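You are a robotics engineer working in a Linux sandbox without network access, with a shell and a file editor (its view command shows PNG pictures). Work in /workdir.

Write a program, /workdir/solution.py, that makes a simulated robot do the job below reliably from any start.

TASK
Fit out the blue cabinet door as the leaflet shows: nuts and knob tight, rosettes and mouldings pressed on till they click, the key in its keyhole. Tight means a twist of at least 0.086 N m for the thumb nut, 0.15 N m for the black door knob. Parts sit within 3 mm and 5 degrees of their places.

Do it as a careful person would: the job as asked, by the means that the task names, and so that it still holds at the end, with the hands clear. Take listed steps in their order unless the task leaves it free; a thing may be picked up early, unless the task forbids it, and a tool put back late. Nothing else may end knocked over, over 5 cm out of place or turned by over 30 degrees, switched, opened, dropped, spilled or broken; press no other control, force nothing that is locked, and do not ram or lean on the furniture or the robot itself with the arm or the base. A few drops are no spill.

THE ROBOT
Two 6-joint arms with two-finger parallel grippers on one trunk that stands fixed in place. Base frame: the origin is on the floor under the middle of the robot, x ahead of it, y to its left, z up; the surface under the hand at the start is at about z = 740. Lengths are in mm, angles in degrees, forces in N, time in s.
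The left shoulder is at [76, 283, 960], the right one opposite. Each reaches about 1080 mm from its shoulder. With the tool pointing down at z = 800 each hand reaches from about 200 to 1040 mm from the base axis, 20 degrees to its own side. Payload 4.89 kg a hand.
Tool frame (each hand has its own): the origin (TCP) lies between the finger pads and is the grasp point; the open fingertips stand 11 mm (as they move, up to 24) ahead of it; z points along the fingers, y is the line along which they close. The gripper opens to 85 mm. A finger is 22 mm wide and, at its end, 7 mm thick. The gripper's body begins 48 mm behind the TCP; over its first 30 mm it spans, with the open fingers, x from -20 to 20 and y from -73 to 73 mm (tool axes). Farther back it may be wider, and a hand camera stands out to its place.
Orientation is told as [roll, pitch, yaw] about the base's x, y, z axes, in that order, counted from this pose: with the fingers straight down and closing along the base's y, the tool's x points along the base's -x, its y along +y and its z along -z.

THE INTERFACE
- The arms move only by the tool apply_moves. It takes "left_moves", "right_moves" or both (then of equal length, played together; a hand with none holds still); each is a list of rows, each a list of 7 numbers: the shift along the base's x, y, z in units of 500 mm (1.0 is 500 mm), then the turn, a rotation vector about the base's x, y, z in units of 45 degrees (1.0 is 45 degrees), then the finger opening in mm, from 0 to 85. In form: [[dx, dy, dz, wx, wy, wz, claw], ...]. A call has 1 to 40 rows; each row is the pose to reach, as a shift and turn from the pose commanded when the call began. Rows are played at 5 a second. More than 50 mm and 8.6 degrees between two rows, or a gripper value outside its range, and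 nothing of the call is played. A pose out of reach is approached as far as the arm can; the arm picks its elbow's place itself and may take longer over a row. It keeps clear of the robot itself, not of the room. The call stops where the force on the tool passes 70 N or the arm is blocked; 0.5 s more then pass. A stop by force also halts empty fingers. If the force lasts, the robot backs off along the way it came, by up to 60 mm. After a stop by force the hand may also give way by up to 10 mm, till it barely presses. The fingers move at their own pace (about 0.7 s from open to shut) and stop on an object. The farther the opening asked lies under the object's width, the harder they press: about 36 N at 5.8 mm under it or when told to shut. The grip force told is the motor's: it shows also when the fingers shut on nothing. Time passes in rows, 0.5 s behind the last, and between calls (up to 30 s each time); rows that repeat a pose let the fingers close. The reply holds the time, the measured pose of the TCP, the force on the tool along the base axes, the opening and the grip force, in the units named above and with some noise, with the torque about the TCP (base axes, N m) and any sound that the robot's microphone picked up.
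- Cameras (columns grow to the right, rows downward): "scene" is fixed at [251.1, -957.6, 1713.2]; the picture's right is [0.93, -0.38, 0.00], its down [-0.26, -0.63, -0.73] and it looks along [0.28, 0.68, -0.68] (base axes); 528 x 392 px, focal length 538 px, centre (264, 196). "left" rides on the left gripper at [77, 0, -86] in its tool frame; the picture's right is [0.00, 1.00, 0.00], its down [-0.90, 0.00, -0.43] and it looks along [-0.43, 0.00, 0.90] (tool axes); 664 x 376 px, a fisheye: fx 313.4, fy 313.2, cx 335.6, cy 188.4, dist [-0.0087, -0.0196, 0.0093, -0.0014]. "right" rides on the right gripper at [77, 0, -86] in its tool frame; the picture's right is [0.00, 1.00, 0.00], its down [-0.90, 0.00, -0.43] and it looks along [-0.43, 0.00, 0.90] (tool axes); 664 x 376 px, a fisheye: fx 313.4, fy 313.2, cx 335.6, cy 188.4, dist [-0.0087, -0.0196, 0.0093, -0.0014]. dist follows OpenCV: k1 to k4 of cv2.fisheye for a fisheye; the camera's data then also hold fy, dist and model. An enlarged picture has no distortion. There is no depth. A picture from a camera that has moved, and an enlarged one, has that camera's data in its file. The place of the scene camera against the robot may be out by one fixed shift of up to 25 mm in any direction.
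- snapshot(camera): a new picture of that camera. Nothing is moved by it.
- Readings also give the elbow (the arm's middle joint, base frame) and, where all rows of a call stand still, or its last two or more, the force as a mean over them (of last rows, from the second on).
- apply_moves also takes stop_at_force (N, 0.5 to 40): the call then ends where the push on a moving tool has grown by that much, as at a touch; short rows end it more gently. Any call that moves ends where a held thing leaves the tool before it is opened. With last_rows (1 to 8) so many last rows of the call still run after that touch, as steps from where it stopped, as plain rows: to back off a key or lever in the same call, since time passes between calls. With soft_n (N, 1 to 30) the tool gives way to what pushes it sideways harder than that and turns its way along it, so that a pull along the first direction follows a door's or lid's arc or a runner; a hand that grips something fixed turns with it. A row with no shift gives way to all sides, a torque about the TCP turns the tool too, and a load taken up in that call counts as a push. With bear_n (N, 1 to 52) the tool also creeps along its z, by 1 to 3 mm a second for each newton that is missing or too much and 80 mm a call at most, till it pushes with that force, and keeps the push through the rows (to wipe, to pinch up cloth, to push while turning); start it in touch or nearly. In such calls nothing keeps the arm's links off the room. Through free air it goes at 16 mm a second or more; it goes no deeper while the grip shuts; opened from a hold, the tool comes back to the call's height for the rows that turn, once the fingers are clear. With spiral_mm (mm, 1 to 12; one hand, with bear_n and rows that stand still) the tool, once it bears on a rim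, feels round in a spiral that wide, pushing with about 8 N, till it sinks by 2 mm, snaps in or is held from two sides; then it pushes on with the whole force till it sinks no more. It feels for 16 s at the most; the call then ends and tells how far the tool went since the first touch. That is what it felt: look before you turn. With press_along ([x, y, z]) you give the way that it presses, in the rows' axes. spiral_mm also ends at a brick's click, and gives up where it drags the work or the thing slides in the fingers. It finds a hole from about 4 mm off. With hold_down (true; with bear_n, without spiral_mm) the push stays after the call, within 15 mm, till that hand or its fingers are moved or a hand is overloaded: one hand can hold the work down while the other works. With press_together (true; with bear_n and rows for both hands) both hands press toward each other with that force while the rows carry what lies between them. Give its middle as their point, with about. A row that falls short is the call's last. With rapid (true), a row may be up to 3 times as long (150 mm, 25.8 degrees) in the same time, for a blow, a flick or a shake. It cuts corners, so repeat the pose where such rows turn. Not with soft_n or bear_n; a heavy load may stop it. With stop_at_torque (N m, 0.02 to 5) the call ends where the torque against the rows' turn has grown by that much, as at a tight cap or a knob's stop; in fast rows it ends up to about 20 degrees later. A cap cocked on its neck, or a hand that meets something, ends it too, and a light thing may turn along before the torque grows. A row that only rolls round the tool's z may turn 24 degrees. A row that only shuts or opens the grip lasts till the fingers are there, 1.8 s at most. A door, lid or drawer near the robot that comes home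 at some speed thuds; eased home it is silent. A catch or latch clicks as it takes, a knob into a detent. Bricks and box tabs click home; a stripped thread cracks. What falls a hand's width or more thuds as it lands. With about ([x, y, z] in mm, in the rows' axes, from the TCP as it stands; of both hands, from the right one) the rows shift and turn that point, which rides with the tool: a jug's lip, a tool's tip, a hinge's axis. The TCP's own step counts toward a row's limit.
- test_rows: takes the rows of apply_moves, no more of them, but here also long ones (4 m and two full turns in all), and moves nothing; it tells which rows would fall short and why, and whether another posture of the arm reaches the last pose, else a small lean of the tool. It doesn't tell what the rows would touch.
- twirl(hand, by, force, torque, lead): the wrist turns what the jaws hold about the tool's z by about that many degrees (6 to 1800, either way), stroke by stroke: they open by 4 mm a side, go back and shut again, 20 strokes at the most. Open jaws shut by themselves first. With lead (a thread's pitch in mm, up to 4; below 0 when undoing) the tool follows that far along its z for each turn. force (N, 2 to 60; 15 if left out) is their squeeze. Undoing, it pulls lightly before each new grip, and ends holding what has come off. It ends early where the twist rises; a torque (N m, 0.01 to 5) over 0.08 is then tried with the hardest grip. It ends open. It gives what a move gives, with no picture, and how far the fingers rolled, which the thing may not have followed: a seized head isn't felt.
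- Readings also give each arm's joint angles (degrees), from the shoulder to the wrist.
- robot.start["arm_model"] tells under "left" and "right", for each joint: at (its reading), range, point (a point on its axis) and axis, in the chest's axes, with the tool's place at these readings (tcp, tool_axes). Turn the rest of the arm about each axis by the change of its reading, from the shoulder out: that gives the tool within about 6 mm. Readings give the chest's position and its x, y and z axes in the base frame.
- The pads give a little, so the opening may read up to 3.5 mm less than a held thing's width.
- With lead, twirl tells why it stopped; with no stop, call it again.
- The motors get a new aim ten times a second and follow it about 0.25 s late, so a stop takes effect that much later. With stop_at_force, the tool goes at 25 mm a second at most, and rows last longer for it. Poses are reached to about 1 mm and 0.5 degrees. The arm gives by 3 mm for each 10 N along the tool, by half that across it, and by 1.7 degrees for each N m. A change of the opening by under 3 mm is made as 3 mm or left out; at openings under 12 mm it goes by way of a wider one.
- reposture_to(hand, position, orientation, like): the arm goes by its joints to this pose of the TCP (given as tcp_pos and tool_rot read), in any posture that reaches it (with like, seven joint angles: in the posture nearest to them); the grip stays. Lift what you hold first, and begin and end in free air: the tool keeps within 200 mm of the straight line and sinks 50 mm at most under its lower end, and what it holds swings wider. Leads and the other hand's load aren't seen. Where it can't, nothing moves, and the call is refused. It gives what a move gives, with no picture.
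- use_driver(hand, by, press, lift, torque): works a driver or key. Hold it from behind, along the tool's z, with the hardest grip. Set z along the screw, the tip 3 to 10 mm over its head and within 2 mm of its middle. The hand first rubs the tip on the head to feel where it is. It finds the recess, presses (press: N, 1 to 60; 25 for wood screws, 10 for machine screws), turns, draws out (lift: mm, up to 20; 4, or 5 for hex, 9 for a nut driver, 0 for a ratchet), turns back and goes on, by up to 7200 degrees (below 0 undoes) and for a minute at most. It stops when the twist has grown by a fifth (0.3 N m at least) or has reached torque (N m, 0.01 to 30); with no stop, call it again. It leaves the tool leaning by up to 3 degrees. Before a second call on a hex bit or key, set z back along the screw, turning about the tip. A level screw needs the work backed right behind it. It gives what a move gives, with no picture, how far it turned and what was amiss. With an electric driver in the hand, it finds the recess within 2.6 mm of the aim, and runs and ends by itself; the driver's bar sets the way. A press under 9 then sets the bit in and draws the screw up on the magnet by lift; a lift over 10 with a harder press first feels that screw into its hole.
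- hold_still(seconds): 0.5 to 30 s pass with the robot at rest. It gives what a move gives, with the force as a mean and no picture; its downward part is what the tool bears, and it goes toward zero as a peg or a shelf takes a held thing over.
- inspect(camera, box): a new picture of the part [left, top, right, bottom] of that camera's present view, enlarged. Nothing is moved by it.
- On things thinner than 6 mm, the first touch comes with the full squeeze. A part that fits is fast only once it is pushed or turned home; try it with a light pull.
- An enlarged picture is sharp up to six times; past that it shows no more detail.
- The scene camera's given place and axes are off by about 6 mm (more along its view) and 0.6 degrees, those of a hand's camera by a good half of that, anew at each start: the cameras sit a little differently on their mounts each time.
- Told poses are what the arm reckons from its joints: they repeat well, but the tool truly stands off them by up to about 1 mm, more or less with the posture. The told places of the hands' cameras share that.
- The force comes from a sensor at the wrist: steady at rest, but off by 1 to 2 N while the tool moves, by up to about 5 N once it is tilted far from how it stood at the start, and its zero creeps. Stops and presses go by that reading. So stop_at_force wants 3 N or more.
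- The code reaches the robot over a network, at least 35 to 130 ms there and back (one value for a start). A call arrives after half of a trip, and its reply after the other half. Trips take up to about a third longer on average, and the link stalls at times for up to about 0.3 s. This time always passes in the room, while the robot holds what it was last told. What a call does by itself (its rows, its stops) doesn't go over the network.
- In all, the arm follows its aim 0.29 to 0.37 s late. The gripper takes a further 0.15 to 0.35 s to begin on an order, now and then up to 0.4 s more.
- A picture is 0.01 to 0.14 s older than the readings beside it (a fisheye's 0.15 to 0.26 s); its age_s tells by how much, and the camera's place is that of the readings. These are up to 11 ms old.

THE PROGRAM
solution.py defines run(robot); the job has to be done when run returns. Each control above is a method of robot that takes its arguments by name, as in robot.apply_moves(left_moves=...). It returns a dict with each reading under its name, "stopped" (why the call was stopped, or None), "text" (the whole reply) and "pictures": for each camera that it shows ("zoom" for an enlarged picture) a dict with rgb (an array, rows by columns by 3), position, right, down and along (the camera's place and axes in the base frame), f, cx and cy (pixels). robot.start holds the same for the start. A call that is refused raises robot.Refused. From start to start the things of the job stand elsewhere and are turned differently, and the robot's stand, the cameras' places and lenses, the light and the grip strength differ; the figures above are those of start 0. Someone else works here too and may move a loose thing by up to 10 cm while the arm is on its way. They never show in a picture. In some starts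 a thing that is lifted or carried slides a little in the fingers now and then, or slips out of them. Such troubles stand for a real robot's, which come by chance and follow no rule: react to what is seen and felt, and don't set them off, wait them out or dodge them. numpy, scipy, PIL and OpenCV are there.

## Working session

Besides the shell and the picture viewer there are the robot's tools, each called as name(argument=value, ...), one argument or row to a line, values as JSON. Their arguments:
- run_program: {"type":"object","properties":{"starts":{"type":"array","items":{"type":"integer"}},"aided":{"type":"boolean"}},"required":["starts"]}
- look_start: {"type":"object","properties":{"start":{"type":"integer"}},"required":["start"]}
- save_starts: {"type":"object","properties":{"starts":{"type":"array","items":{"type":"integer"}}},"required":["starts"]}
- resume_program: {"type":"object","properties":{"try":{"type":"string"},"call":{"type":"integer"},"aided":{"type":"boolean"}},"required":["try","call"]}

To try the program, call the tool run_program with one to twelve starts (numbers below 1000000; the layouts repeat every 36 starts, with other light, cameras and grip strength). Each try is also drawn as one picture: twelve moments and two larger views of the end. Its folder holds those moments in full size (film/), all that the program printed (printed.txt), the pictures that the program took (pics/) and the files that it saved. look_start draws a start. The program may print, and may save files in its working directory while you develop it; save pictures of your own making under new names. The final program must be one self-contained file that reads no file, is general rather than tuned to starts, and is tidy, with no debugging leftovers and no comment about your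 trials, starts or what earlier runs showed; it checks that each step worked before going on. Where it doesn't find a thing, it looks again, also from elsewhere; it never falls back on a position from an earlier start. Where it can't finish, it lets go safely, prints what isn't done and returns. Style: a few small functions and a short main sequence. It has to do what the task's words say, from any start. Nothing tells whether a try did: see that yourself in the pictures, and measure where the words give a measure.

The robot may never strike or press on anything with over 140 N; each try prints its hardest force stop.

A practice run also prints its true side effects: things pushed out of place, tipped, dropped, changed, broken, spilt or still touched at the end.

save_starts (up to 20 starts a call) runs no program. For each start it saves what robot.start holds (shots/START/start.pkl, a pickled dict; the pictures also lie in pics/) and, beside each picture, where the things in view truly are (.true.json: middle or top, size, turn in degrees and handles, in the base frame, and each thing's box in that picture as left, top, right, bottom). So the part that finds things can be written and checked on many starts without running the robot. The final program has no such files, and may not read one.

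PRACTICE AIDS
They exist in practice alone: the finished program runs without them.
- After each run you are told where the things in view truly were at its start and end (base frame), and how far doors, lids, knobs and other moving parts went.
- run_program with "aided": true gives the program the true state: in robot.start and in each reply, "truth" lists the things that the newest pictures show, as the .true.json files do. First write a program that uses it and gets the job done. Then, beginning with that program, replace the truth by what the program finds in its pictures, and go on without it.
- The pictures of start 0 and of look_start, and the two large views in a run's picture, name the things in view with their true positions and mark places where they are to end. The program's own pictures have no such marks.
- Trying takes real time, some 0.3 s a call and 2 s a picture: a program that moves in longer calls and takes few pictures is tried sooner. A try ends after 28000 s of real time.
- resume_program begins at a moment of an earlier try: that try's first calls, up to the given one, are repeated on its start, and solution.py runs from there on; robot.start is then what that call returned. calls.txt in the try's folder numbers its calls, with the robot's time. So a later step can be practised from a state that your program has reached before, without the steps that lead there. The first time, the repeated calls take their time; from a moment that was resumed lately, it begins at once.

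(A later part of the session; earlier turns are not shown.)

```bash
cd /workdir; cat src/a_geometry.py src/b_arm.py
```

```text
"""Fits out the blue cabinet door in the leaflet's order.

Lengths are in mm, angles in degrees. A pose is [x, y, z, roll, pitch, yaw] in the base frame, a frame its 4 x 4
matrix. A hand's frame has its origin at the TCP, the fingers along -z, closing along y, and the camera toward -x.
"""
import itertools
from collections import namedtuple

import cv2
import numpy as np
from scipy.spatial.transform import Rotation

# ---------------------------------------------------------------- geometry

TABLE, DOOR_TOP = 740.0, 772.0

# An upright box with rounded corners, in the frame of the thing that it belongs to.
Prism = namedtuple('Prism', 'x y half_x half_y corner bottom top')


def disc(radius, bottom, top, x=0, y=0):
    return Prism(x, y, radius, radius, radius, bottom, top)


def block(x0, x1, y0, y1, bottom, top):
    return Prism((x0 + x1) / 2, (y0 + y1) / 2, abs(x1 - x0) / 2, abs(y1 - y0) / 2, 0, bottom, top)


def frames(poses):
    poses = np.asarray(poses, float)
    result = np.zeros(poses.shape[:-1] + (4, 4))
    turns = Rotation.from_euler('xyz', poses[..., 3:].reshape(-1, 3), degrees=True)
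    result[..., :3, :3] = turns.as_matrix().reshape(poses.shape[:-1] + (3, 3))
    result[..., :3, 3], result[..., 3, 3] = poses[..., :3], 1
    return result


def frame(x=0, y=0, z=0, yaw=0, pitch=0, roll=0):
    return frames([x, y, z, roll, pitch, yaw])


def poses_of(matrices):
    turns = Rotation.from_matrix(matrices[..., :3, :3]).as_euler('xyz', degrees=True)
    return np.concatenate([matrices[..., :3, 3], turns], -1)


def apply(matrices, points):
    return np.asarray(points) @ np.swapaxes(matrices[..., :3, :3], -1, -2) + matrices[..., None, :3, 3]


def inverse(matrix):
    return np.linalg.inv(matrix)


def length(vectors):
    return np.linalg.norm(vectors, axis=-1)


def unit(vectors):
    return vectors / (length(vectors)[..., None] + 1e-9)


def wrap(angle, period=360):
    return (angle + period / 2) % period - period / 2


def raised(pose, height):
    return pose + np.array([0, 0, height, 0, 0, 0])


def rim(prism, z, spacing=3.0):
    """Points round the prism's outline at the height z, counter-clockwise."""
    turn = np.radians(np.linspace(0, 90, 13 if prism.corner else 1))
    corners = [np.array([sx * (prism.half_x - prism.corner), sy * (prism.half_y - prism.corner)])
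               + prism.corner * np.c_[np.cos(turn + i * np.pi / 2), np.sin(turn + i * np.pi / 2)]
               for i, (sx, sy) in enumerate([(1, 1), (-1, 1), (-1, -1), (1, -1)])]
    flat = np.vstack(corners) + [prism.x, prism.y]
    return resample(np.c_[flat, np.full(len(flat), z)], spacing)


def resample(loop, spacing):
    """Evenly spaced points along a closed polygon."""
    loop = np.vstack([loop, loop[0]])
    along = np.r_[0, np.cumsum(length(np.diff(loop, axis=0)))]
    count = max(24, int(along[-1] / spacing))
    steps = (np.arange(count) + 0.5) * along[-1] / count
    return np.stack([np.interp(steps, along, column) for column in loop.T], -1)


def cloud(prisms, spacing=3.0):
    return np.vstack([rim(prism, z, spacing) for prism in prisms for z in (prism.bottom, prism.top)])


def distance(prism, points):
    """Signed distance of the points (in its own frame) from a prism."""
    qx = np.abs(points[..., 0] - prism.x) - prism.half_x + prism.corner
    qy = np.abs(points[..., 1] - prism.y) - prism.half_y + prism.corner
    side = np.hypot(np.maximum(qx, 0), np.maximum(qy, 0)) + np.minimum(np.maximum(qx, qy), 0) - prism.corner
    up = np.maximum(points[..., 2] - prism.top, prism.bottom - points[..., 2])
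    return np.hypot(np.maximum(side, 0), np.maximum(up, 0)) + np.minimum(np.maximum(side, up), 0)


# ---------------------------------------------------------------- the bench, in the frame of the door's top face

STUDS = [(97, y) for y in (107, 63, -63, -107)]
KNOB_STUD, KEYHOLE = (-96, 0), (-96, -58)
CORNERS = [(x, y) for x in (64, -64) for y in (102, -102)]
DOWELS = CORNERS + [(x, y) for x in (64, -64) for y in (60, -60)] + [(x, y) for x in (30, -30) for y in (102, -102)]
DOOR = [block(s * 51, s * 115, -150, 150, -32, 0) for s in (1, -1)] \
    + [block(-115, 115, s * 89, s * 150, -32, 0) for s in (1, -1)] \
    + [block(-18, 18, s * 134, s * 175, -32, 11) for s in (1, -1)] \
    + [disc(3, 0, 13, *stud) for stud in STUDS] + [disc(3, 0, 18, *KNOB_STUD)] \
    + [disc(2.5, 0, 8, *dowel) for dowel in DOWELS]
ROOM = [block(-400, 600, -1200, 700, -90, -32.5),  # table
        block(-900, 600, 620, 900, -90, 1200), block(420, 700, -1200, 900, -90, 1200),  # walls
        block(-125, 190, -800, -465, -32, 95), block(170, 420, -1100, -520, -32, 240)]  # the next work place
TRUNK = block(-250, 170, -500, 500, 0, 1060)  # in the base frame
WORK_AREA = block(-330, 410, -480, 600, -32, 60)
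LEAFLET_WIDTH, LEAFLET_HEIGHT = 420, 304
SHEET = frame(pitch=31)  # the leaflet leans back from its foot
LEAFLET = [(SHEET, [block(0, 60, -211, 211, 0, LEAFLET_HEIGHT)]),
           (np.eye(4), [block(0, 195, -211, 211, 0, 3), block(70, 195, -211, 211, 0, 110)])]


# ---------------------------------------------------------------- arms

class Trouble(Exception):
    """A step did not work out, but may be tried again."""


class Lost(Exception):
    """There is no way to go on."""


def fingertip(opening):
    """How far the fingertips stand ahead of the TCP."""
    return np.sqrt(57.15 ** 2 - (opening / 2 - 5.5) ** 2) - 33


def finger(opening, side):
    """Points on one finger's end, in the hand's frame."""
    profile = [(0, 0), (3.5, 0), (7, 0), (10, 6), (13.5, 6), (0, 8), (0, 18), (13.5, 18), (0, 30), (13.5, 30)]
    return np.array([(x, side * (opening / 2 + y), z - fingertip(opening))
                     for x in np.linspace(-11, 11, 5) for y, z in profile])


def gripper(opening):
    """Balls (x, y, z, radius) in the hand's frame that cover the gripper and its camera, with a margin."""
    end = np.array([opening / 2, -fingertip(opening)])
    joints = [(12, *end + (8, 46), 9), (7, *end + (16, 37), 7)]
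    joints += [(6, *(1 - share) * (end + (25, 51)) + share * np.array([56, 72]), 10 + 5 * share) for share in (0, 0.5, 1)]
    balls = [(sx * x, sy * y, z, radius) for x, y, z, radius in joints for sx in (1, -1) for sy in (1, -1)]
    balls += [(0, y, 70, 24) for y in (-25, 0, 25)] + [(0, 0, z, 52) for z in (110, 150, 190)]
    balls += [(-80, y, 98, 30) for y in (-15, 15)] + [(42, 0, 102, 28)]
    tips = np.vstack([finger(opening, 1), finger(opening, -1)])
    return np.vstack([np.c_[tips, np.zeros(len(tips))], balls])


class Arm:
    CAMERA = np.array([[0, 0.9031, 0.4292, -77], [1, 0, 0, 0], [0, 0.4292, -0.9031, 86], [0, 0, 0, 1]])

    def __init__(self, robot, side):
        self.robot, self.side, self.reply = robot, side, robot.start
        self.sign = 1 if side == 'left' else -1
        self.shoulder = np.array([60, self.sign * 420, 960.0])
        self.rest = np.array([330, 295 if side == 'left' else -400, 1060, 0, 0, 0.0])
        self.aim, self.claw = self.pose, 85.0  # what was last commanded
        self.camera_error = np.eye(4)
        self.door = None
        self.clicks = 0

    def reading(self, name):
        return np.array(self.reply[f'{self.side}_{name}'], float)

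    @property
    def pose(self):
        return self.unwound(np.r_[self.reading('tcp_pos'), self.reading('tool_rot')])

    @property
    def width(self):
        return float(self.reading('grip_width'))

    def heading(self, wrist):
        out = wrist[..., :2] - self.shoulder[:2]
        return np.arctan2(out[..., 1], out[..., 0]) + self.sign * np.arcsin(np.minimum(133.3 / length(out), 1))

    def unwound(self, poses):
        """The poses with their yaw counted the way round that the wrist can turn."""
        poses = np.array(poses, float)
        heading = np.degrees(self.heading(poses))
        poses[..., 5] = heading + wrap(poses[..., 5] - heading)
        return poses

    def links(self, hands):
        """For each hand frame: balls that cover the wrist and forearm, and how much reach is left."""
        up = hands[:, :3, 2]
        wrist = hands[:, :3, 3] + 242.2 * up
        heading = self.heading(wrist)
        ahead = np.c_[np.cos(heading), np.sin(heading), 0 * heading]
        left = np.cross([0, 0, 1], ahead)
        axis = unit(np.cross(left, up))
        bend = wrist - 99.7 * axis
        forearm = bend + self.sign * 127 * left
        out, rise = ((bend - self.shoulder) * ahead).sum(1), bend[:, 2] - self.shoulder[2]
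        span = np.hypot(out, rise)
        lift = np.arctan2(rise, out) + np.arccos(np.clip((425 ** 2 + span ** 2 - 392 ** 2) / (850 * span), -1, 1))
        elbow = self.shoulder + 425 * (np.cos(lift)[:, None] * ahead + np.sin(lift)[:, None] * [0, 0, 1])
        centres = [wrist, bend] + [forearm + share * (elbow - forearm) for share in (0, 0.25, 0.5, 1)]
        roll = np.degrees(np.arccos(np.clip((axis * hands[:, :3, 0]).sum(1), -1, 1)))
        spare = np.minimum.reduce([808 - span, span - 200, out - 40, 167 - roll])
        return np.stack(centres, 1), np.array([68, 68, 70, 62, 62, 78]), spare

    def gaps(self, poses, opening, obstacles, load=None):
        """For each pose, the gap left to each obstacle, and last the reach that is left. Under zero is a clash."""
        hands = frames(np.atleast_2d(poses))
        balls = gripper(opening) if load is None else np.vstack([gripper(opening), np.c_[load, 0 * load[:, 0]]])
        centres, radii, spare = self.links(hands)
        points = np.concatenate([apply(hands, balls[:, :3]), centres], 1).astype(np.float32)
        radii = np.r_[balls[:, 3], radii]
        gaps = []
        for place, prisms in obstacles:
            local = apply(inverse(place).astype(np.float32), points)
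            gaps += [(distance(prism, local) - radii).min(1) for prism in prisms]
        return np.stack(gaps + [spare], 1)

    def call(self, control, **arguments):
        try:
            self.reply = getattr(self.robot, control)(**arguments)
        except self.robot.Refused as refusal:
            raise Trouble(f'a call was refused: {refusal}') from refusal
        self.aim = self.pose
        self.clicks += 'snap' in self.reply['text']
        return self.reply['stopped']

    def play(self, poses, claw=None, **options):
        """One call through these poses. Returns why it was stopped, or None."""
        self.claw = self.claw if claw is None else claw
        here, ahead = frames(self.aim), frames(poses)
        turns = Rotation.from_matrix(ahead[:, :3, :3] @ here[:3, :3].T).as_rotvec(degrees=True)
        rows = np.c_[(ahead[:, :3, 3] - here[:3, 3]) / 500, turns / 45, np.full(len(ahead), self.claw)]
        stop = self.call('apply_moves', **{self.side + '_moves': rows.tolist()}, **options)
        if not stop and 'bear_n' not in options and length(self.pose - poses[-1]) < 2.5:
            self.aim = 0.6 * poses[-1] + 0.4 * self.pose  # friction makes a single reading differ by chance
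        return stop

    def move(self, target, claw=None, step=44, **options):
        """Goes in a straight line. Returns why the move was stopped, or None."""
        way = line(self.aim, self.unwound(target), step)
        rows = 20 if length(way[-1, 3:] - way[0, 3:]) > 160 else 40
        for first in range(0, len(way), rows):
            stop = self.play(way[first:first + rows], claw, **options)
            if stop:
                return stop
        return None

    def reach(self, target, claw=None, **options):
        """A move that has to get there."""
        stop = self.move(target, claw, **options)
        if stop:
            raise Trouble(f'the {self.side} arm was {stop}')

    def stay(self, claw=None, rows=3, **options):
        return self.play([self.aim] * rows, claw, **options)

    def picture(self):
        """The middle of the hand camera's view, enlarged, taken at rest."""
        self.stay(rows=1)
        reply = self.robot.inspect(camera=self.side, box=[148, 0, 524, 376])
        return View(reply['pictures']['zoom'], self.camera_error, frames(self.pose), self.width)


def line(start, end, step=44):
    """Poses on the straight way to the end, no farther apart than a row may be."""
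    roll, pitch, yaw = np.abs(end[3:] - start[3:])
    count = int(max(length(end[:3] - start[:3]) / step, np.hypot(roll + yaw, pitch) / 7.5)) + 1
    return np.linspace(start, end, count + 1)[1:]
```

```bash
cd /workdir; cat src/c_view.py
```

```text
# ---------------------------------------------------------------- pictures

class View:
    """A picture with its camera."""

    def __init__(self, picture, error=np.eye(4), hand=None, opening=85):
        self.rgb = np.ascontiguousarray(picture['rgb'])
        self.told = np.eye(4)
        self.told[:3] = np.array([picture[name] for name in ('right', 'down', 'along', 'position')]).T
        self.camera = self.told @ error
        self.focal, self.centre = picture['f'], np.array([picture['cx'], picture['cy']])
        self.fisheye = picture.get('model') == 'fisheye'
        self.free = np.ones(self.rgb.shape[:2], np.uint8)
        self.shades = cv2.GaussianBlur(np.sqrt(self.rgb.astype(np.float32)), (0, 0), 0.9)
        self.logs = np.log(cv2.GaussianBlur(self.rgb.astype(np.float32), (0, 0), 0.9) + 8)
        if hand is not None:
            self.hide(apply(hand, cloud([block(-22, 22, -76, 76, 47, 55)])))
            for side in (1, -1):
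                tip = [finger(opening, side) + [x, -1.5 * side, -2] for x in (-2, 2)]
                root = [(x, side * y, 55) for x in (-22, 22) for y in (opening / 2 - 8, 76)]
                self.hide(apply(hand, np.vstack(tip + [root])))

    def hide(self, points):
        """Leaves out what the convex body round these points covers in the picture."""
        points = points[unit(points - self.eye) @ self.camera[:3, 2] > 0.1]
        if len(points):
            cv2.fillConvexPoly(self.free, cv2.convexHull(self.pixels(points).astype(np.int32)), 0)

    @property
    def eye(self):
        return self.camera[:3, 3]

    def pixels(self, points, camera=None):
        camera = self.camera if camera is None else camera
        local = (points - camera[:3, 3]) @ camera[:3, :3]
        if self.fisheye:
            return self.centre + self.focal * unit(local[..., :2]) * np.arccos(unit(local)[..., 2:])
        return self.centre + self.focal * local[..., :2] / np.maximum(local[..., 2:], 1)

    def sample(self, image, pixels, how=cv2.INTER_LINEAR):
        return cv2.remap(image, np.clip(pixels, -9, 9999).astype(np.float32), None, how)

    def sees(self, pixels):
        return self.sample(self.free, pixels, cv2.INTER_NEAREST) > 0

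    def edges(self, pixels, normals, reach, colour):
        """How far along each normal the strongest edge within reach (pixels) lies, and its strength.

        colour: the weights of red, green and blue that should drop at the edge, or None for any change.
        """
        offsets = np.linspace(-1, 1, 33) * np.maximum(reach, 2)[:, None]
        probes = pixels[:, None] + offsets[..., None] * normals[:, None]
        drops = self.sample(self.shades, probes - 0.8 * normals[:, None], cv2.INTER_CUBIC) \
            - self.sample(self.shades, probes + 0.8 * normals[:, None], cv2.INTER_CUBIC)
        steps = length(drops) if colour is None else drops @ unit(np.array(colour))
        best, each = steps.argmax(1), np.arange(len(steps))
        usable = (best % 32 > 0) & self.sees(probes + 3 * normals[:, None]).all(1) \
            & self.sees(probes - 3 * normals[:, None]).all(1)
        return offsets[each, best], steps[each, best] * usable


def grid(place, area, z, scale):
    """Points that cover an area of a frame's plane at the height z: rows along x, columns along y."""
    x = np.arange(area.x - area.half_x, area.x + area.half_x, scale)
    y = np.arange(area.y - area.half_y, area.y + area.half_y, scale)
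    return apply(place, np.stack(np.broadcast_arrays(x[:, None], y[None], z), -1))


def strokes(*loops):
    """Each point of some closed loops, paired with one a little farther along its loop."""
    return np.vstack([np.stack([loop, loop + 0.1 * (np.roll(loop, -1, 0) - np.roll(loop, 1, 0))], 1) for loop in loops])


def fit_edges(views, outline, placing, start, reaches, colour=None, stiffness=0.02):
    """Finds the values that lay a model's edges on those of the pictures.

    outline(eye) gives strokes in the model's frame, counter-clockwise as seen from that point; placing(values, view)
    gives the model's frame and the camera's. Returns the values and the share of the visible edge that was found.
    """
    values, share = np.array(start, float), 0
    for reach in reaches:
        slopes, misses, strengths, visible = [], [], [], 0
        for view in views:
            place, camera = placing(values, view)
            points, farther = np.swapaxes(outline(apply(inverse(place), [camera[:3, 3]])[0]), 0, 1)

            def pixels(trial, points=points):
                model, lens = placing(trial, view)
                return view.pixels(apply(model, points), lens)

            at = pixels(values)
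            normals = unit(pixels(values, farther) - at)[:, ::-1] * [-1, 1]
            zoom = view.focal / np.maximum((apply(place, points) - camera[:3, 3]) @ camera[:3, 2], 1)
            offset, strength = view.edges(at, normals, reach * zoom, colour)
            moves = [((pixels(values + 0.05 * nudge) - at) * normals).sum(1) / 0.05 for nudge in np.eye(len(values))]
            slopes.append(np.stack(moves, 1) / zoom[:, None])
            misses.append(offset / zoom)
            strengths.append(strength)
            visible += view.sees(at[:, None]).sum()
        slopes, misses, trust = np.vstack(slopes), np.concatenate(misses), np.clip(np.concatenate(strengths) - 0.2, 0, 1)
        change = np.zeros(len(values))
        for tolerance in reach * np.array([1, 0.5, 0.25, 0.15, 0.15, 0.15]):
            weighted = slopes.T * trust / (1 + ((misses - slopes @ change) / tolerance) ** 2)
            change = np.linalg.solve(weighted @ slopes + stiffness * np.eye(len(values)),
                                     weighted @ misses - stiffness * (values - start))
        values += change
        share = trust @ (np.abs(misses - slopes @ change) < 0.4 * reach) / max(visible, 20)
    return values, share


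def rough_door(views):
    """The door's frame, to a few mm, from where the pictures show a blue frame of its size."""
    points, votes, best = grid(np.eye(4), block(300, 1100, -500, 500, 0, 0), DOOR_TOP, 2.0), 0, []
    for view in views:
        colours = view.sample(view.rgb, view.pixels(points)).astype(float)
        seen = view.sees(view.pixels(points)) & (colours.sum(2) > 120)
        blue = (colours[..., 2] - colours[..., 0]) / (colours.sum(2) + 30)
        if seen.any():
            votes = votes + seen * np.where(blue - np.median(blue[seen]) > 0.08, 1, -1) * (1 if view.fisheye else 0.5)
    for yaw in range(-30, 31, 2):
        x, y, _ = np.moveaxis(np.abs(grid(frame(yaw=-yaw), block(-220, 221, -220, 221, 0, 0), 0, 2.0)), -1, 0)
        shape = 2.0 * ((x < 115) & (y < 150) & ((x > 51) | (y > 89))) - ((x < 130) & (y < 165))
        score = cv2.filter2D(votes.astype(np.float32), -1, shape.astype(np.float32), borderType=cv2.BORDER_CONSTANT)
        best.append((score.max(), *points.reshape(-1, 3)[score.argmax()], yaw))
    return frame(*max(best)[1:])


DOOR_EDGE = strokes(rim(block(-115, 115, -150, 150, 0, 0), 0))
DOOR_EDGES = np.vstack([DOOR_EDGE, strokes(rim(block(-60, 60, -98, 98, 0, 0), 0), rim(block(-51, 51, -89, 89, 0, 0), -5))])


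def calibrate(views, door):
    """The door's frame, the camera's error on its mount and the fit's share, from one hand's pictures of the door."""
    def placing(values, view):
        return door @ frame(values[0], values[1], 0, values[2]), view.told @ frames(values[3:])

    values, _ = fit_edges(views, lambda eye: DOOR_EDGE, placing, np.zeros(9), (14, 10, 6, 3))
    values, share = fit_edges(views, lambda eye: DOOR_EDGES, placing, values, (1.5, 1, 0.8))
    return placing(values, views[0])[0], frames(values[3:]), share


def door_shift(view, door):
    """By how much the door seems shifted from its frame in one close picture, which the arm's own error causes."""
    values, _ = fit_edges([view], lambda eye: DOOR_EDGES, lambda shift, view: (frame(*shift) @ door, view.camera),
                          np.zeros(2), (2, 1.2, 0.8), stiffness=1)
    return frame(*values)


def find_leaflet(views, door):
    """The frame of the middle of the leaflet's foot, from where bright paper of its outline borders on darker."""
    best = np.array([190.0, 0, 0])
    for spread, steps, margin in (((72, 200, 20), (8, 8, 2.5), 9), ((9, 9, 3), (1.5, 1.5, 0.5), 2.5)):
        trials = best + np.array(list(itertools.product(*[np.arange(-s, s + 0.1, d) for s, d in zip(spread, steps)])))
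        sheets = door @ frames(np.insert(trials, 2, np.array([[TABLE - DOOR_TOP, 0, 0]]).T, 1)) @ SHEET
        inside, outside = ([(0, y, m) for y in np.linspace(-190, 190, 14)]
                           + [(0, s * (LEAFLET_WIDTH / 2 - m), z) for s in (1, -1) for z in np.linspace(20, 200, 7)]
                           for m in (margin, -margin))
        score = 0
        for view in views:
            inner, outer = view.pixels(apply(sheets, inside)), view.pixels(apply(sheets, outside))
            white = view.logs.min(2)
            step = np.clip(view.sample(white, inner) - view.sample(white, outer), -0.15, 0.15)
            score = score + (step * view.sees(inner) * view.sees(outer)).sum(1)
        best = trials[score.argmax()]
    return door @ frame(best[0], best[1], TABLE - DOOR_TOP, best[2])
```

```bash
cd /workdir; cat src/d_parts.py
```

```text
# ---------------------------------------------------------------- parts

# step: weights of log red, green and blue that make the step from the table to the material about 1 or more.
# edge: weights of the colours that drop most sharply at its edge.
# least, most: the range of its red-to-green and green-to-blue log ratios, counted from the table's.
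Material = namedtuple('Material', 'step edge least most')
BRASS = Material((3, 0, -3), (1, 0, -1), (0.08, 0.38), (0.5, 2))
WOOD = Material((6, 0, -6), (1, 0, -1), (0.13, 0.13), (0.33, 0.4))
CREAM = Material((2, 3, 2), (1, 1, 1), (-0.1, -0.12), (0.17, 0.3))
RED = Material((4, -4, 0), (1, -1, 0), (0.25, -0.3), (1, 0.1))
BLACK = Material((5.5, -12.5, 5.5), (-1, -1, -1), (-0.15, -0.2), (0.25, 0.25))


def lathe(*profile):
    return cloud([disc(radius, z, z) for radius, z in profile], 1.0)


def silhouette(bodies, eye):
    """Strokes round the convex bodies that these sets of points span, as seen together from the eye."""
    along = unit(bodies[0].mean(0) - eye)
    across = unit(np.cross(along, [0.8, 0.6, 0.01]))

    def flat(points):
        local = (points - eye) @ np.c_[across, np.cross(across, along), along]
        return np.float32(local[:, :2] / local[:, 2:])

    hulls = [body[cv2.convexHull(flat(body), returnPoints=False).ravel()] for body in bodies]
    edges = []
    for hull in hulls:
        edge = strokes(resample(hull, 1.5))
        for other in (flat(other) for other in hulls if other is not hull):
            edge = edge[[cv2.pointPolygonTest(other, point.tolist(), True) < -0.003 for point in flat(edge[:, 0])]]
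        edges.append(edge)
    return np.vstack(edges)


class Kind:
    """What one sort of part is like, in a frame at the middle of its underside.

    solid: prisms that cover it. mark: the outline that it is sought by, between two heights. 
    period: the turn after which it looks the same, 0 if round. rims and bodies: its sharp edges and its rounded
    convex pieces. width: what the fingers close on. pinch: how high their tips go. holds: where they may take it.
    """

    def __init__(self, name, solid, mark, material, period, rims, bodies, width, pinch, holds=(np.eye(4),)):
        self.name, self.solid, self.mark, self.material, self.period = name, solid, mark, material, period
        self.rims, self.bodies, self.width, self.pinch, self.holds = rims, bodies, width, pinch, holds
        self.top, self.opening = solid[0].top, max(width + 6, 14)

    def outline(self, eye):
        return np.vstack([strokes(loop) for loop in self.rims] + ([silhouette(self.bodies, eye)] if self.bodies else []))

    def grips(self, leans=(0,), shifts=(0,)):
        """Hand frames, in the part's frame, in which the fingers close on it. A leaning hand pinches by a corner."""
        yaws = range(0, 360, 180 if self.period and self is not PANEL else 15)
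        low = self.pinch if self.period else 1.2
        hands = [frame(0, 0, low + 3 * np.sin(np.radians(abs(lean))) if lean else self.pinch, 0, lean)
                 @ frame(shift - 8 * np.sign(lean), 0, fingertip(self.width))
                 for lean in leans for shift in (shifts if lean == 0 else (0,))]
        return np.array([hold @ frame(yaw=yaw) @ hand for hold in self.holds for yaw in yaws for hand in hands])


def moulding(name, half):
    ends = [(s * half, s * y, z) for s in (1, -1) for y, z in
            ((-9, 9), (-7, 9), (-5, 12.2), (0, 13), (5, 12.2), (7, 9), (9, 9))]
    return Kind(name, [block(-half, half, -9, 9, 0, 13)], block(-half, half, -9, 9, 10, 10), CREAM, 180,
                [resample(np.array(ends, float), 1.5)], [], 18, 2,
                [frame(x) for x in (0, 18, -18, 36, -36, 54, -54, 72, -72) if abs(x) < half - 10])


KNUCKLE = [apply(frame(0, 18, 6, pitch=90), lathe(*profile))
           for profile in (((5.8, -26), (5.8, 26)), ((1.5, -33), (3.5, -30), (3.5, 30), (1.5, 33)))]

HINGE = Kind('hinge', [block(-36, 36, -24, 12, 0, 3), block(-33, 33, 12, 24, 0, 12)], block(-35, 35, -24, 23, 3, 6),
             BRASS, 360, [rim(disc(2.7, 0, 0, x, -6), 1.5)[::-1] for x in (22, -22)],
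             [np.array(list(itertools.product((-35.8, 35.8), (-23.1, 12.6), (0, 3.0))))] + KNUCKLE, 12, 4,
             [frame(x, 18) for x in (0, 12, -12)])
NUT = Kind('thumb nut', [disc(9, 0, 15), disc(6, 0, 20)], disc(9, 3, 12), BRASS, 0, [],
           [lathe((8.3, 6), (9, 12), (5.5, 17), (2, 20))], 18, 10)
PLATE = Kind('backplate', [disc(17, 0, 9)], disc(17, 2, 7), BRASS, 0, [],
             [lathe((17, 0), (17, 6.5), (14, 8))], 34, 1.5)
KNOB = Kind('knob', [disc(16, 0, 32)], disc(15, 22, 27), BLACK, 0, [],
            [lathe((15, 23), (15, 27), (8, 31.5))], 32, 17)
PANEL = Kind('panel', [block(-97.5, 97.5, -59.5, 59.5, 0, 4), disc(16, 0, 18)], block(-97.5, 97.5, -59.5, 59.5, 4, 4),
             RED, 180, [rim(block(-97.5, 97.5, -59.5, 59.5, 0, 0), 4)], [], 32, 6)
ROSETTE = Kind('rosette', [disc(13, 0, 16)], disc(13, 14, 14), CREAM, 0, [], [lathe((13, 0), (13, 14))], 26, 3)
SHORT, LONG = moulding('short moulding', 50), moulding('long moulding', 88)
KEY_TIP = frame(-4, 0, 8, pitch=5)  # the key stands in its holder, leaning toward its bit
HOLDER = block(-28, 28, -22, 22, 0, 22)
KEY = Kind('key', [HOLDER, block(-12, 12, -4, 4, 0, 66)], HOLDER._replace(bottom=22), WOOD, 360,
           [], [np.array(list(itertools.product((-28, 28), (-22, 22), (0, 22.0))))], 4, 39, [KEY_TIP])
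KINDS = [HINGE, NUT, PLATE, KNOB, PANEL, ROSETTE, SHORT, LONG, KEY]

# The leaflet's steps. entry: how far above its seat a part meets its stud, dowel or hole. rest: how far above it
# the part stops before it is screwed or pressed home.
Seat = namedtuple('Seat', 'kind place entry rest')
SEATS = [Seat(HINGE, frame(103, y, 0, -90), 13, 0) for y in (85, -85)] \
    + [Seat(NUT, frame(*stud, 3), 10, 5) for stud in STUDS] \
    + [Seat(PLATE, frame(*KNOB_STUD), 18, 0), Seat(KNOB, frame(*KNOB_STUD, 9), 9, 6.2)] \
    + [Seat(PANEL, frame(0, 0, -5, 90), 13, 0)] \
    + [Seat(ROSETTE, frame(*corner), 8, 1.3) for corner in CORNERS] \
    + [Seat(SHORT, frame(0, y), 8, 1.3) for y in (102, -102)] \
    + [Seat(LONG, frame(x, 0, 0, 90), 8, 1.3) for x in (64, -64)] \
    + [Seat(KEY, frame(*KEYHOLE, -16, -90) @ inverse(KEY_TIP), 17, 0)]
THREADS = {NUT: (0.8, 0.12), KNOB: (1.0, 0.2)}  # pitch, and the twist (N m) to tighten with
PUSHES = {ROSETTE: 25, SHORT: 35, LONG: 35}  # N


class Part:
    def __init__(self, kind, place, quality=0.0):
        self.kind, self.place, self.quality = kind, place, quality

    @property
    def at(self):
        return self.place[:3, 3]

    def matches(self, other):
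        """Whether the other is this part again. If so, its frame is turned the way round that this one's is."""
        period = 180 if self.kind is KEY else self.kind.period
        turn = poses_of(inverse(self.place) @ other.place)[5]
        rest = wrap(turn, period) if period else 0
        if other.kind is not self.kind or length(other.at - self.at) > 5 or abs(rest) > 8:
            return False
        other.place = other.place @ frame(yaw=rest - turn)
        return True

    def overlaps(self, other):
        return any(distance(a.kind.mark, apply(inverse(a.place) @ b.place, probes(b.kind.mark, 4)[0])
                            * [1, 1, 0] + [0, 0, a.kind.mark.top]).min() <= 0 for a, b in ((self, other), (other, self)))


def probes(mark, margin=3.0):
    """Pairs of points just inside and just outside an outline, as many on each side."""
    if mark.corner:
        turn = np.linspace(0, 2 * np.pi, 24, endpoint=False)
        normals = np.c_[np.cos(turn), np.sin(turn)]
        points = normals * mark.corner
    else:
        normals = np.repeat([(1, 0), (0, 1), (-1, 0), (0, -1)], 8, 0)
        half = np.array([mark.half_x, mark.half_y])
        points = normals * half + np.abs(normals[:, ::-1]) * (half - 4) * np.tile(np.linspace(-1, 1, 8), 4)[:, None]
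    return [np.c_[points + side * margin * normals + [mark.x, mark.y], np.zeros(len(points))] for side in (-1, 1)]


def candidates(view, kind, hues, area, door, scale=2.0):
    """Where on the table an outline of this kind has its material inside and a step to something else all round."""
    mark, material = kind.mark, kind.material
    layers = [view.pixels(grid(door, area, TABLE - DOOR_TOP + z, scale)) for z in {mark.bottom, mark.top}]
    seen = np.all([view.sees(layer) for layer in layers], 0)
    matching = cv2.inRange(hues, material.least, material.most)
    fits = np.all([view.sample(matching, layer) > 127 for layer in layers], 0)
    if not (seen & fits).any():
        return
    level = np.min([view.sample(view.logs @ np.float32(material.step), layer) for layer in layers], 0)
    size, pad = int(2 * mark.half_y / scale) + 5, int(125 / scale)
    smooth = cv2.blur(np.where(seen, level, np.median(level[seen])), (size // 2, size // 2))
    cells = np.argwhere(seen & (cv2.morphologyEx(smooth, cv2.MORPH_TOPHAT, np.ones((size, size))) > 0.4)
                        & (cv2.blur(np.float32(fits), (size // 2, size // 2)) > 0.3))
    inside, outside = (np.pad(np.where(seen, layer, np.nan), pad, constant_values=np.nan)
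                       for layer in (level - 9 * ~fits, level))
    stride, turns, scores = [inside.shape[1], 1], np.arange(0, 180 if kind.period else 1, 200 / mark.half_x), []
    for yaw in turns:
        inner, outer = (((cells + pad) @ stride)[:, None] + np.int64(np.rint(apply(frame(yaw=yaw), points)[:, :2] / scale))
                        @ stride for points in probes(mark))
        step = inside.ravel()[inner] - outside.ravel()[outer]
        scores.append(np.nansum(np.clip(2.5 * step - 1.25, -1, 1) + 0.02 * np.clip(step, 0, 4), 1) / step.shape[1])
    score, turn = np.max(scores, 0), turns[np.argmax(scores, 0)]
    for _ in range(8):
        if not len(score) or score.max() < 0.35:
            return
        best = score.argmax()
        x, y = cells[best] * scale + [area.x - area.half_x, area.y - area.half_y]
        yield Part(kind, door @ frame(x, y, TABLE - DOOR_TOP, turn[best]), score[best])
        score[length(cells - cells[best]) * scale < (7 if kind is KNOB else 1.5 * mark.half_y + 5)] = 0


def measure(view, kind, place, reach=4.0):
    """Slides and turns a part from this frame onto the picture's edges. Its quality tells how well they fit."""
    fine = max(0.8, 2 * length(place[:3, 3] - view.eye) / view.focal)

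    def placing(values, view):
        return place @ frame(values[0], values[1], 0, values[2] if kind.period else 0), view.camera

    values, share = fit_edges([view], kind.outline, placing, np.zeros(3), np.geomspace(max(reach, fine), fine, 4),
                              kind.material.edge)
    return Part(kind, placing(values, view)[0], share)


def certainty(view, part):
    """Under 1 for a knob without the glint that tells it from a shadow, or a moulding whose length is in doubt."""
    if part.kind is KNOB:
        points = apply(part.place, np.vstack([rim(disc(radius, 0, 0), 25) for radius in (4, 8, 12)]))
        brightness = view.sample(view.logs, view.pixels(points)[None]).mean(2)
        return 1 if brightness.max() - np.median(brightness) > 0.5 else 0.7
    if part.kind not in (SHORT, LONG):
        return 1
    along = np.arange(-84, 85, 4)
    middle, *sides = view.pixels(apply(part.place, [[(x, y, 10) for x in along] for y in (0, 14, -14)]))[:, None]
    level = view.logs @ np.float32(CREAM.step)
    strip = (view.sample(level, middle) - np.min([view.sample(level, side) for side in sides], 0) > 0.8)[0]
    seen, beyond = view.sees(middle)[0], np.abs(np.abs(along) - 58) < 4
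    if part.kind is LONG:
        return 1 if (strip & seen).sum() * 4 > 108 else 0.5
    return 0.5 if (strip & seen & beyond).sum() > 1 else 1 if seen[beyond].all() else 0.8


def refutes(view, part):
    """Whether the picture shows, along a good share of the part's outline, that it isn't there."""
    mark = part.kind.mark
    pixels = view.pixels(apply(part.place, [[points + [0, 0, z] for z in (mark.bottom, mark.top)]
                                            for points in probes(mark)]).reshape(4, -1, 3))
    inside, outside = view.sample(view.logs @ np.float32(part.kind.material.step), pixels).reshape(2, 2, -1).min(1)
    return (view.sees(pixels).all(0) & (inside - outside < 0.25)).mean() > 0.3


def bit_ahead(view, key):
    """Whether the key's bit points along its frame's x. Seen from the side, the shaft stands off to the other end."""
    shafts = [[(side * x, 0, HOLDER.top + z) for x in (2.5, 3.5, 4.5) for z in (4, 6, 8)] for side in (1, -1)]
    ahead, behind = view.sample(view.logs @ np.float32(WOOD.step), view.pixels(apply(key.place, shafts))).mean(1)
    return ahead > behind


def detect(view, area, door):
    """The parts that stand upright on the table within an area of the door's frame."""
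    hues = view.logs[..., :2] - view.logs[..., 1:]
    table = view.pixels(grid(door, WORK_AREA, TABLE - DOOR_TOP, 6))
    if not view.sees(table).any():
        return []
    hues -= np.median(view.sample(hues, table)[view.sees(table)], 0)
    found = []
    for rough in [part for kind in KINDS for part in candidates(view, kind, hues, area, door)]:
        ways = [measure(view, rough.kind, rough.place @ frame(yaw=yaw))
                for yaw in ((0, 180) if rough.kind is HINGE else (0,))]
        part = max(ways, key=lambda way: way.quality)
        part.quality = (part.quality + rough.quality) / 2 * certainty(view, part)
        found.append(part)
    return best_apart(found)


def best_apart(parts):
    """The best of the parts that don't overlap; a large one goes before the small ones that its pieces resemble."""
    kept = []
    for part in sorted(parts, key=lambda part: -part.quality - 0.15 * np.log(part.kind.mark.half_x * part.kind.mark.half_y)):
        if not any(part.overlaps(other) for other in kept):
            kept.append(part)
    return kept
```

```bash
cd /workdir; cat src/e_bench.py
```

```text
# ---------------------------------------------------------------- what is where, and how to get there

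CARRY = TABLE + 88  # a carried part's underside clears everything on the table and the door at this height
LEANS = (0, -15, -28, -40, 15, 28, 40)
LOOKOUTS = [(-190, -60), (10, -60), (220, -60), (220, -320), (10, -320), (-190, -320),
            (-190, 170), (10, 170), (220, 170), (220, 410), (10, 410), (-190, 410)]

# grip: the hand's frame in the part's. goal: the part's frame where it is to be put.
Plan = namedtuple('Plan', 'ease part arm grip goal')


def hover(hand, part_place):
    """The pose above a hand frame at which the part that it holds there is at the carrying height."""
    poses = poses_of(hand)
    poses[..., 2] += CARRY - part_place[..., 2, 3]
    return poses


def body(kind):
    """Points that cover a carried part."""
    return cloud([block(-12, 12, -3, 3, 8, 66)] if kind is KEY else kind.solid, 12)


def easiest(plans):
    return max((plan for plan in plans if plan and np.isfinite(plan.ease)), key=lambda plan: plan.ease, default=None)


class Bench:
    def __init__(self, robot):
        self.arms = [Arm(robot, 'right'), Arm(robot, 'left')]
        self.door = rough_door([View(picture) for picture in robot.start['pictures'].values()])
        self.leaflet = None
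        self.seen, self.fitted, self.last_seen = [], [], {}
        self.held = None  # the plan for the part that is in a hand

    def lookouts(self):
        return apply(self.door, [(x, y, 0) for x, y in LOOKOUTS])

    def wanted(self, kind):
        return sum(seat.kind is kind for seat in SEATS) - sum(part.kind is kind for part in self.fitted)

    def loose(self, kinds=KINDS):
        """The parts that still lie about: of each kind the likeliest of those seen."""
        likeliest = sorted(self.seen, key=lambda part: -part.quality)
        return [part for kind in kinds for part in [part for part in likeliest if part.kind is kind][:self.wanted(kind)]]

    def furniture(self):
        if self.leaflet is None:
            return [(self.door, ROOM + DOOR + [block(200, 420, -330, 330, -32, 100),
                                              block(250, 420, -330, 330, -32, 240)])]
        return [(self.door, ROOM + DOOR)] + [(self.leaflet @ place, prisms) for place, prisms in LEAFLET]

    def obstacles(self, arm, without=(), more=()):
        resting = [(frames(other.rest), [disc(100, -30, 330)]) for other in self.arms if other is not arm]
        parts = [(part.place, part.kind.solid) for part in [*self.loose(), *self.fitted, *more] if part not in without]
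        return self.furniture() + [(np.eye(4), [TRUNK])] + resting + parts

    def note(self, view):
        """Brings the list of loose parts up to date with a picture."""
        for prism in DOOR[:6] + ROOM[3:]:
            view.hide(apply(self.door, cloud([prism], 10)))
        for place, prisms in LEAFLET:
            view.hide(apply(self.leaflet @ place, cloud(prisms, 10)))
        for part in self.fitted:
            view.hide(apply(part.place, body(part.kind)))
        fresh = [part for part in detect(view, WORK_AREA, self.door) if self.room(part, part.place[None], [])[0] > -4]
        for part in self.seen:
            twin = next((other for other in fresh if part.matches(other)), None)
            if twin:
                fresh.remove(twin)
                part.place = twin.place if twin.quality > part.quality else part.place
                part.quality = max(part.quality, twin.quality)
            elif length(part.at - view.eye) < min(1.5 * (view.eye[2] - TABLE), 360) and refutes(view, part):
                part.quality = 0
        self.seen = best_apart([part for part in self.seen + fresh if part.quality > 0.42])

    def route(self, arm, target, opening, load):
        """Poses by way of which the arm gets to the target without touching anything."""
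        start, target, obstacles = arm.pose, arm.unwound(target), self.obstacles(arm)
        allowed = np.minimum(arm.gaps([start, target], opening, obstacles, load).min(0) - 2, 3)
        hubs = apply(self.door, [(x, y, z) for x in (-220, -100, 20) for y in (-250, 0, 250) for z in (150, 270)])
        ways = [[]] + [[np.r_[hub, start[3:]], np.r_[hub, target[3:]]] for hub in hubs]
        ways += [[raised(start, up), *way, raised(target, up)] for way in ways for up in (50, 130)]
        ways = [arm.unwound([start, *way, target]) for way in ways]
        for way in sorted(ways, key=lambda way: (length(np.diff(way[:, :3], axis=0))).sum()):
            if all((arm.gaps(line(a, b, 25), opening, obstacles, load) > allowed).all() for a, b in zip(way, way[1:])):
                return way[1:]
        raise Trouble(f'the {arm.side} arm has no free way')

    def go(self, arm, target, claw=None, load=None):
        """Takes one arm to a pose in free air, after the other has gone to rest."""
        for other in self.arms:
            if other is not arm and length(other.pose[:3] - other.rest[:3]) > 20:
                for pose in self.route(other, other.rest, other.width, None):
                    other.reach(pose)
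        for pose in self.route(arm, target, max(arm.width, claw or 0), load):
            arm.reach(pose, claw)

    def look_at(self, point, height=310, yaw=0):
        """A picture of a point of the table, from above it or as near to that as either hand gets."""
        offsets = np.array([(x, y, 0) for x in range(-300, 101, 20) for y in range(-160, 161, 40)], float)
        ideal = frames(np.r_[point[:2], TABLE + height, 0, 0, yaw]) @ frame(-20)
        poses = poses_of(ideal) + np.c_[offsets, 0 * offsets][np.argsort(length(offsets), kind='stable')]
        arms = self.arms if apply(inverse(self.door), [point])[0, 1] < 40 else self.arms[::-1]
        for batch, arm in itertools.product(np.array_split(poses, 9), arms):
            free = arm.gaps(batch, 85, self.obstacles(arm)).min(1) > 3
            if free.any():
                self.go(arm, batch[free.argmax()], 85)
                return arm.picture()
        raise Trouble('no place to look from')

    def ease(self, arm, hands, places, opening, obstacles):
        """How well the hand comes straight down to each frame, for a part at the places: -inf if it can't."""
        low, high = poses_of(hands), hover(hands, places)
        score, ok = np.full(len(hands), -np.inf), arm.links(hands)[2] > 0
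        if ok.any():
            gaps = np.min([arm.gaps(low[ok] + share * (high - low)[ok], opening, obstacles) for share in (0, 0.3, 1)], 0)
            tight = (np.maximum(8 - gaps[:, 1:], 0) ** 2).sum(1) + 0.3 * np.maximum(40 - gaps[:, -1], 0)
            score[ok] = np.where(gaps.min(1) > 0.4, -tight - 0.1 * np.abs(low[ok, 5]) - np.abs(low[ok, 4]), -np.inf)
        return score

    def takes(self, part, grips, without=(), more=()):
        """The plans, as yet without a goal, by which either hand can take a part: the easiest first."""
        plans = []
        for arm in self.arms:
            obstacles = self.obstacles(arm, [part, *without], more)
            scores = self.ease(arm, part.place @ grips, part.place, part.kind.opening, obstacles)
            scores -= 0.5 * np.abs(grips[:, 0, 3])
            plans += [Plan(score, part, arm, grip, None) for score, grip in zip(scores, grips) if np.isfinite(score)]
        return sorted(plans, key=lambda plan: -plan.ease)

    def direct(self, part, seat, without=(), more=()):
        """The easiest plan that takes a part straight to its seat, or None."""
        kind, plans = part.kind, []
        takes = self.takes(part, kind.grips((0,) if kind in THREADS or kind in PUSHES else LEANS[:3] + LEANS[4:6]), without, more)
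        for arm in self.arms:
            own = [take for take in takes if take.arm is arm][:24 if kind.period else 1]
            goals = [arm.door @ seat.place @ frame(yaw=yaw) for yaw in range(0, 360, kind.period or 15)]
            ways = [take._replace(goal=goal) for take in own for goal in goals]
            if ways:
                hands = np.array([way.goal @ way.grip for way in ways])
                scores = self.ease(arm, hands, goals[0], kind.opening, self.obstacles(arm, [part, *without]))
                plans += [way._replace(ease=way.ease + score) for way, score in zip(ways, scores)]
        return easiest(plans)

    def shut_in(self):
        """The loose parts that the fittings before them will cover or hem in."""
        for part in self.loose():
            earlier = [Part(seat.kind, self.door @ seat.place)
                       for seat in itertools.takewhile(lambda seat: seat.kind is not part.kind, SEATS)]
            x, y, _ = np.abs(apply(inverse(self.door), [part.at])[0])
            if x < 51 and y < 89:
                if any(other.kind is PANEL for other in earlier):
                    yield part
            elif x < 220 and y < 220 and part.kind is not KEY:
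                gone = [other for other in self.loose() if KINDS.index(other.kind) < KINDS.index(part.kind)]
                if not self.takes(part, part.kind.grips(), gone, earlier):
                    yield part

    def room(self, part, places, neighbours):
        """How far the part would be from the furniture and the neighbours in each of these frames on the table."""
        others = [(other.place, other.kind.solid) for other in neighbours if other is not part]
        points = apply(places, np.vstack([rim(prism, 2, 10) for prism in part.kind.solid])).astype(np.float32)
        return np.min([distance(prism, apply(inverse(place), points)).min(1)
                       for place, prisms in self.furniture() + others for prism in prisms if prism is not ROOM[0]], 0)

    def aside(self, part, seat):
        """A plan that carries a part to a free spot of the table from where it can go straight to the seat, or None."""
        takes = self.takes(part, part.kind.grips(LEANS, (0, 5, -5)))
        spots = sorted(itertools.product(range(-300, 101, 25), range(-350, 351, 25)),
                       key=lambda spot: np.hypot(spot[0] + 190, 0.6 * spot[1]))
        places = self.door @ frames([(x, y, TABLE - DOOR_TOP, 0, 0, yaw) for x, y in spots for yaw in range(0, 360, 45)])
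        places = places[(self.room(part, places, self.loose()) > 25) & (length(places[:, :3, 3] - part.at) > 20)][:160]
        for take in takes[:6] if len(places) else []:
            obstacles = self.obstacles(take.arm, [part])
            scores = self.ease(take.arm, places @ take.grip, places, part.kind.opening, obstacles)
            for index in np.argsort(0.1 * np.arange(len(scores)) - scores)[:min(12, np.isfinite(scores).sum())]:
                if seat is None or self.direct(Part(part.kind, places[index]), seat, [part]):
                    return take._replace(goal=places[index])
        return None

    def press(self, part, places, leans=(0,), without=()):
        """The easiest plan that sets the shut fingers on the part's top, at each of these frames, or None."""
        tips = np.array([frame(0, 0, part.kind.top, yaw, lean) @ frame(-11 * np.sign(lean), 0, fingertip(0))
                         for yaw in range(0, 360, 15) for lean in leans])
        plans = []
        for arm in self.arms:
            obstacles = self.obstacles(arm, [part, *without])
            scores = np.min([self.ease(arm, place @ tips, place, 0, obstacles) for place in places], 0)
            plans.append(Plan(scores.max(), part, arm, tips[scores.argmax()], places[-1]))
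        return easiest(plans)

    def drag(self, part, seat=None):
        """A plan that slides a flat part, under the shut fingers, to where they can get round it, or None."""
        if part.kind not in (HINGE, SHORT, LONG):
            return None
        for far, angle in itertools.product((15, 30, 50, 75, 105, 140), np.radians(range(0, 360, 30))):
            along = np.array([np.cos(angle), np.sin(angle), 0, 0, 0, 0])
            way = frames(np.linspace(0, far, 8)[:, None] * along) @ part.place
            room = self.room(part, way, self.loose())
            if room.min() < min(room[0] - 0.5, 4):
                continue
            ends = self.takes(Part(part.kind, way[-1]), part.kind.grips(LEANS), [part])
            behind = frames(-5 * along) @ way[[0, 3, -1]]  # off the crest, so that the fingers hook it if they slide
            plan = ends and ends[0].ease > -130 and self.press(part, behind, (0, -20, -35, -45, 20, 35, 45))
            if plan:
                return plan._replace(grip=inverse(part.place) @ behind[0] @ plan.grip, goal=way[-1])
        return None
```

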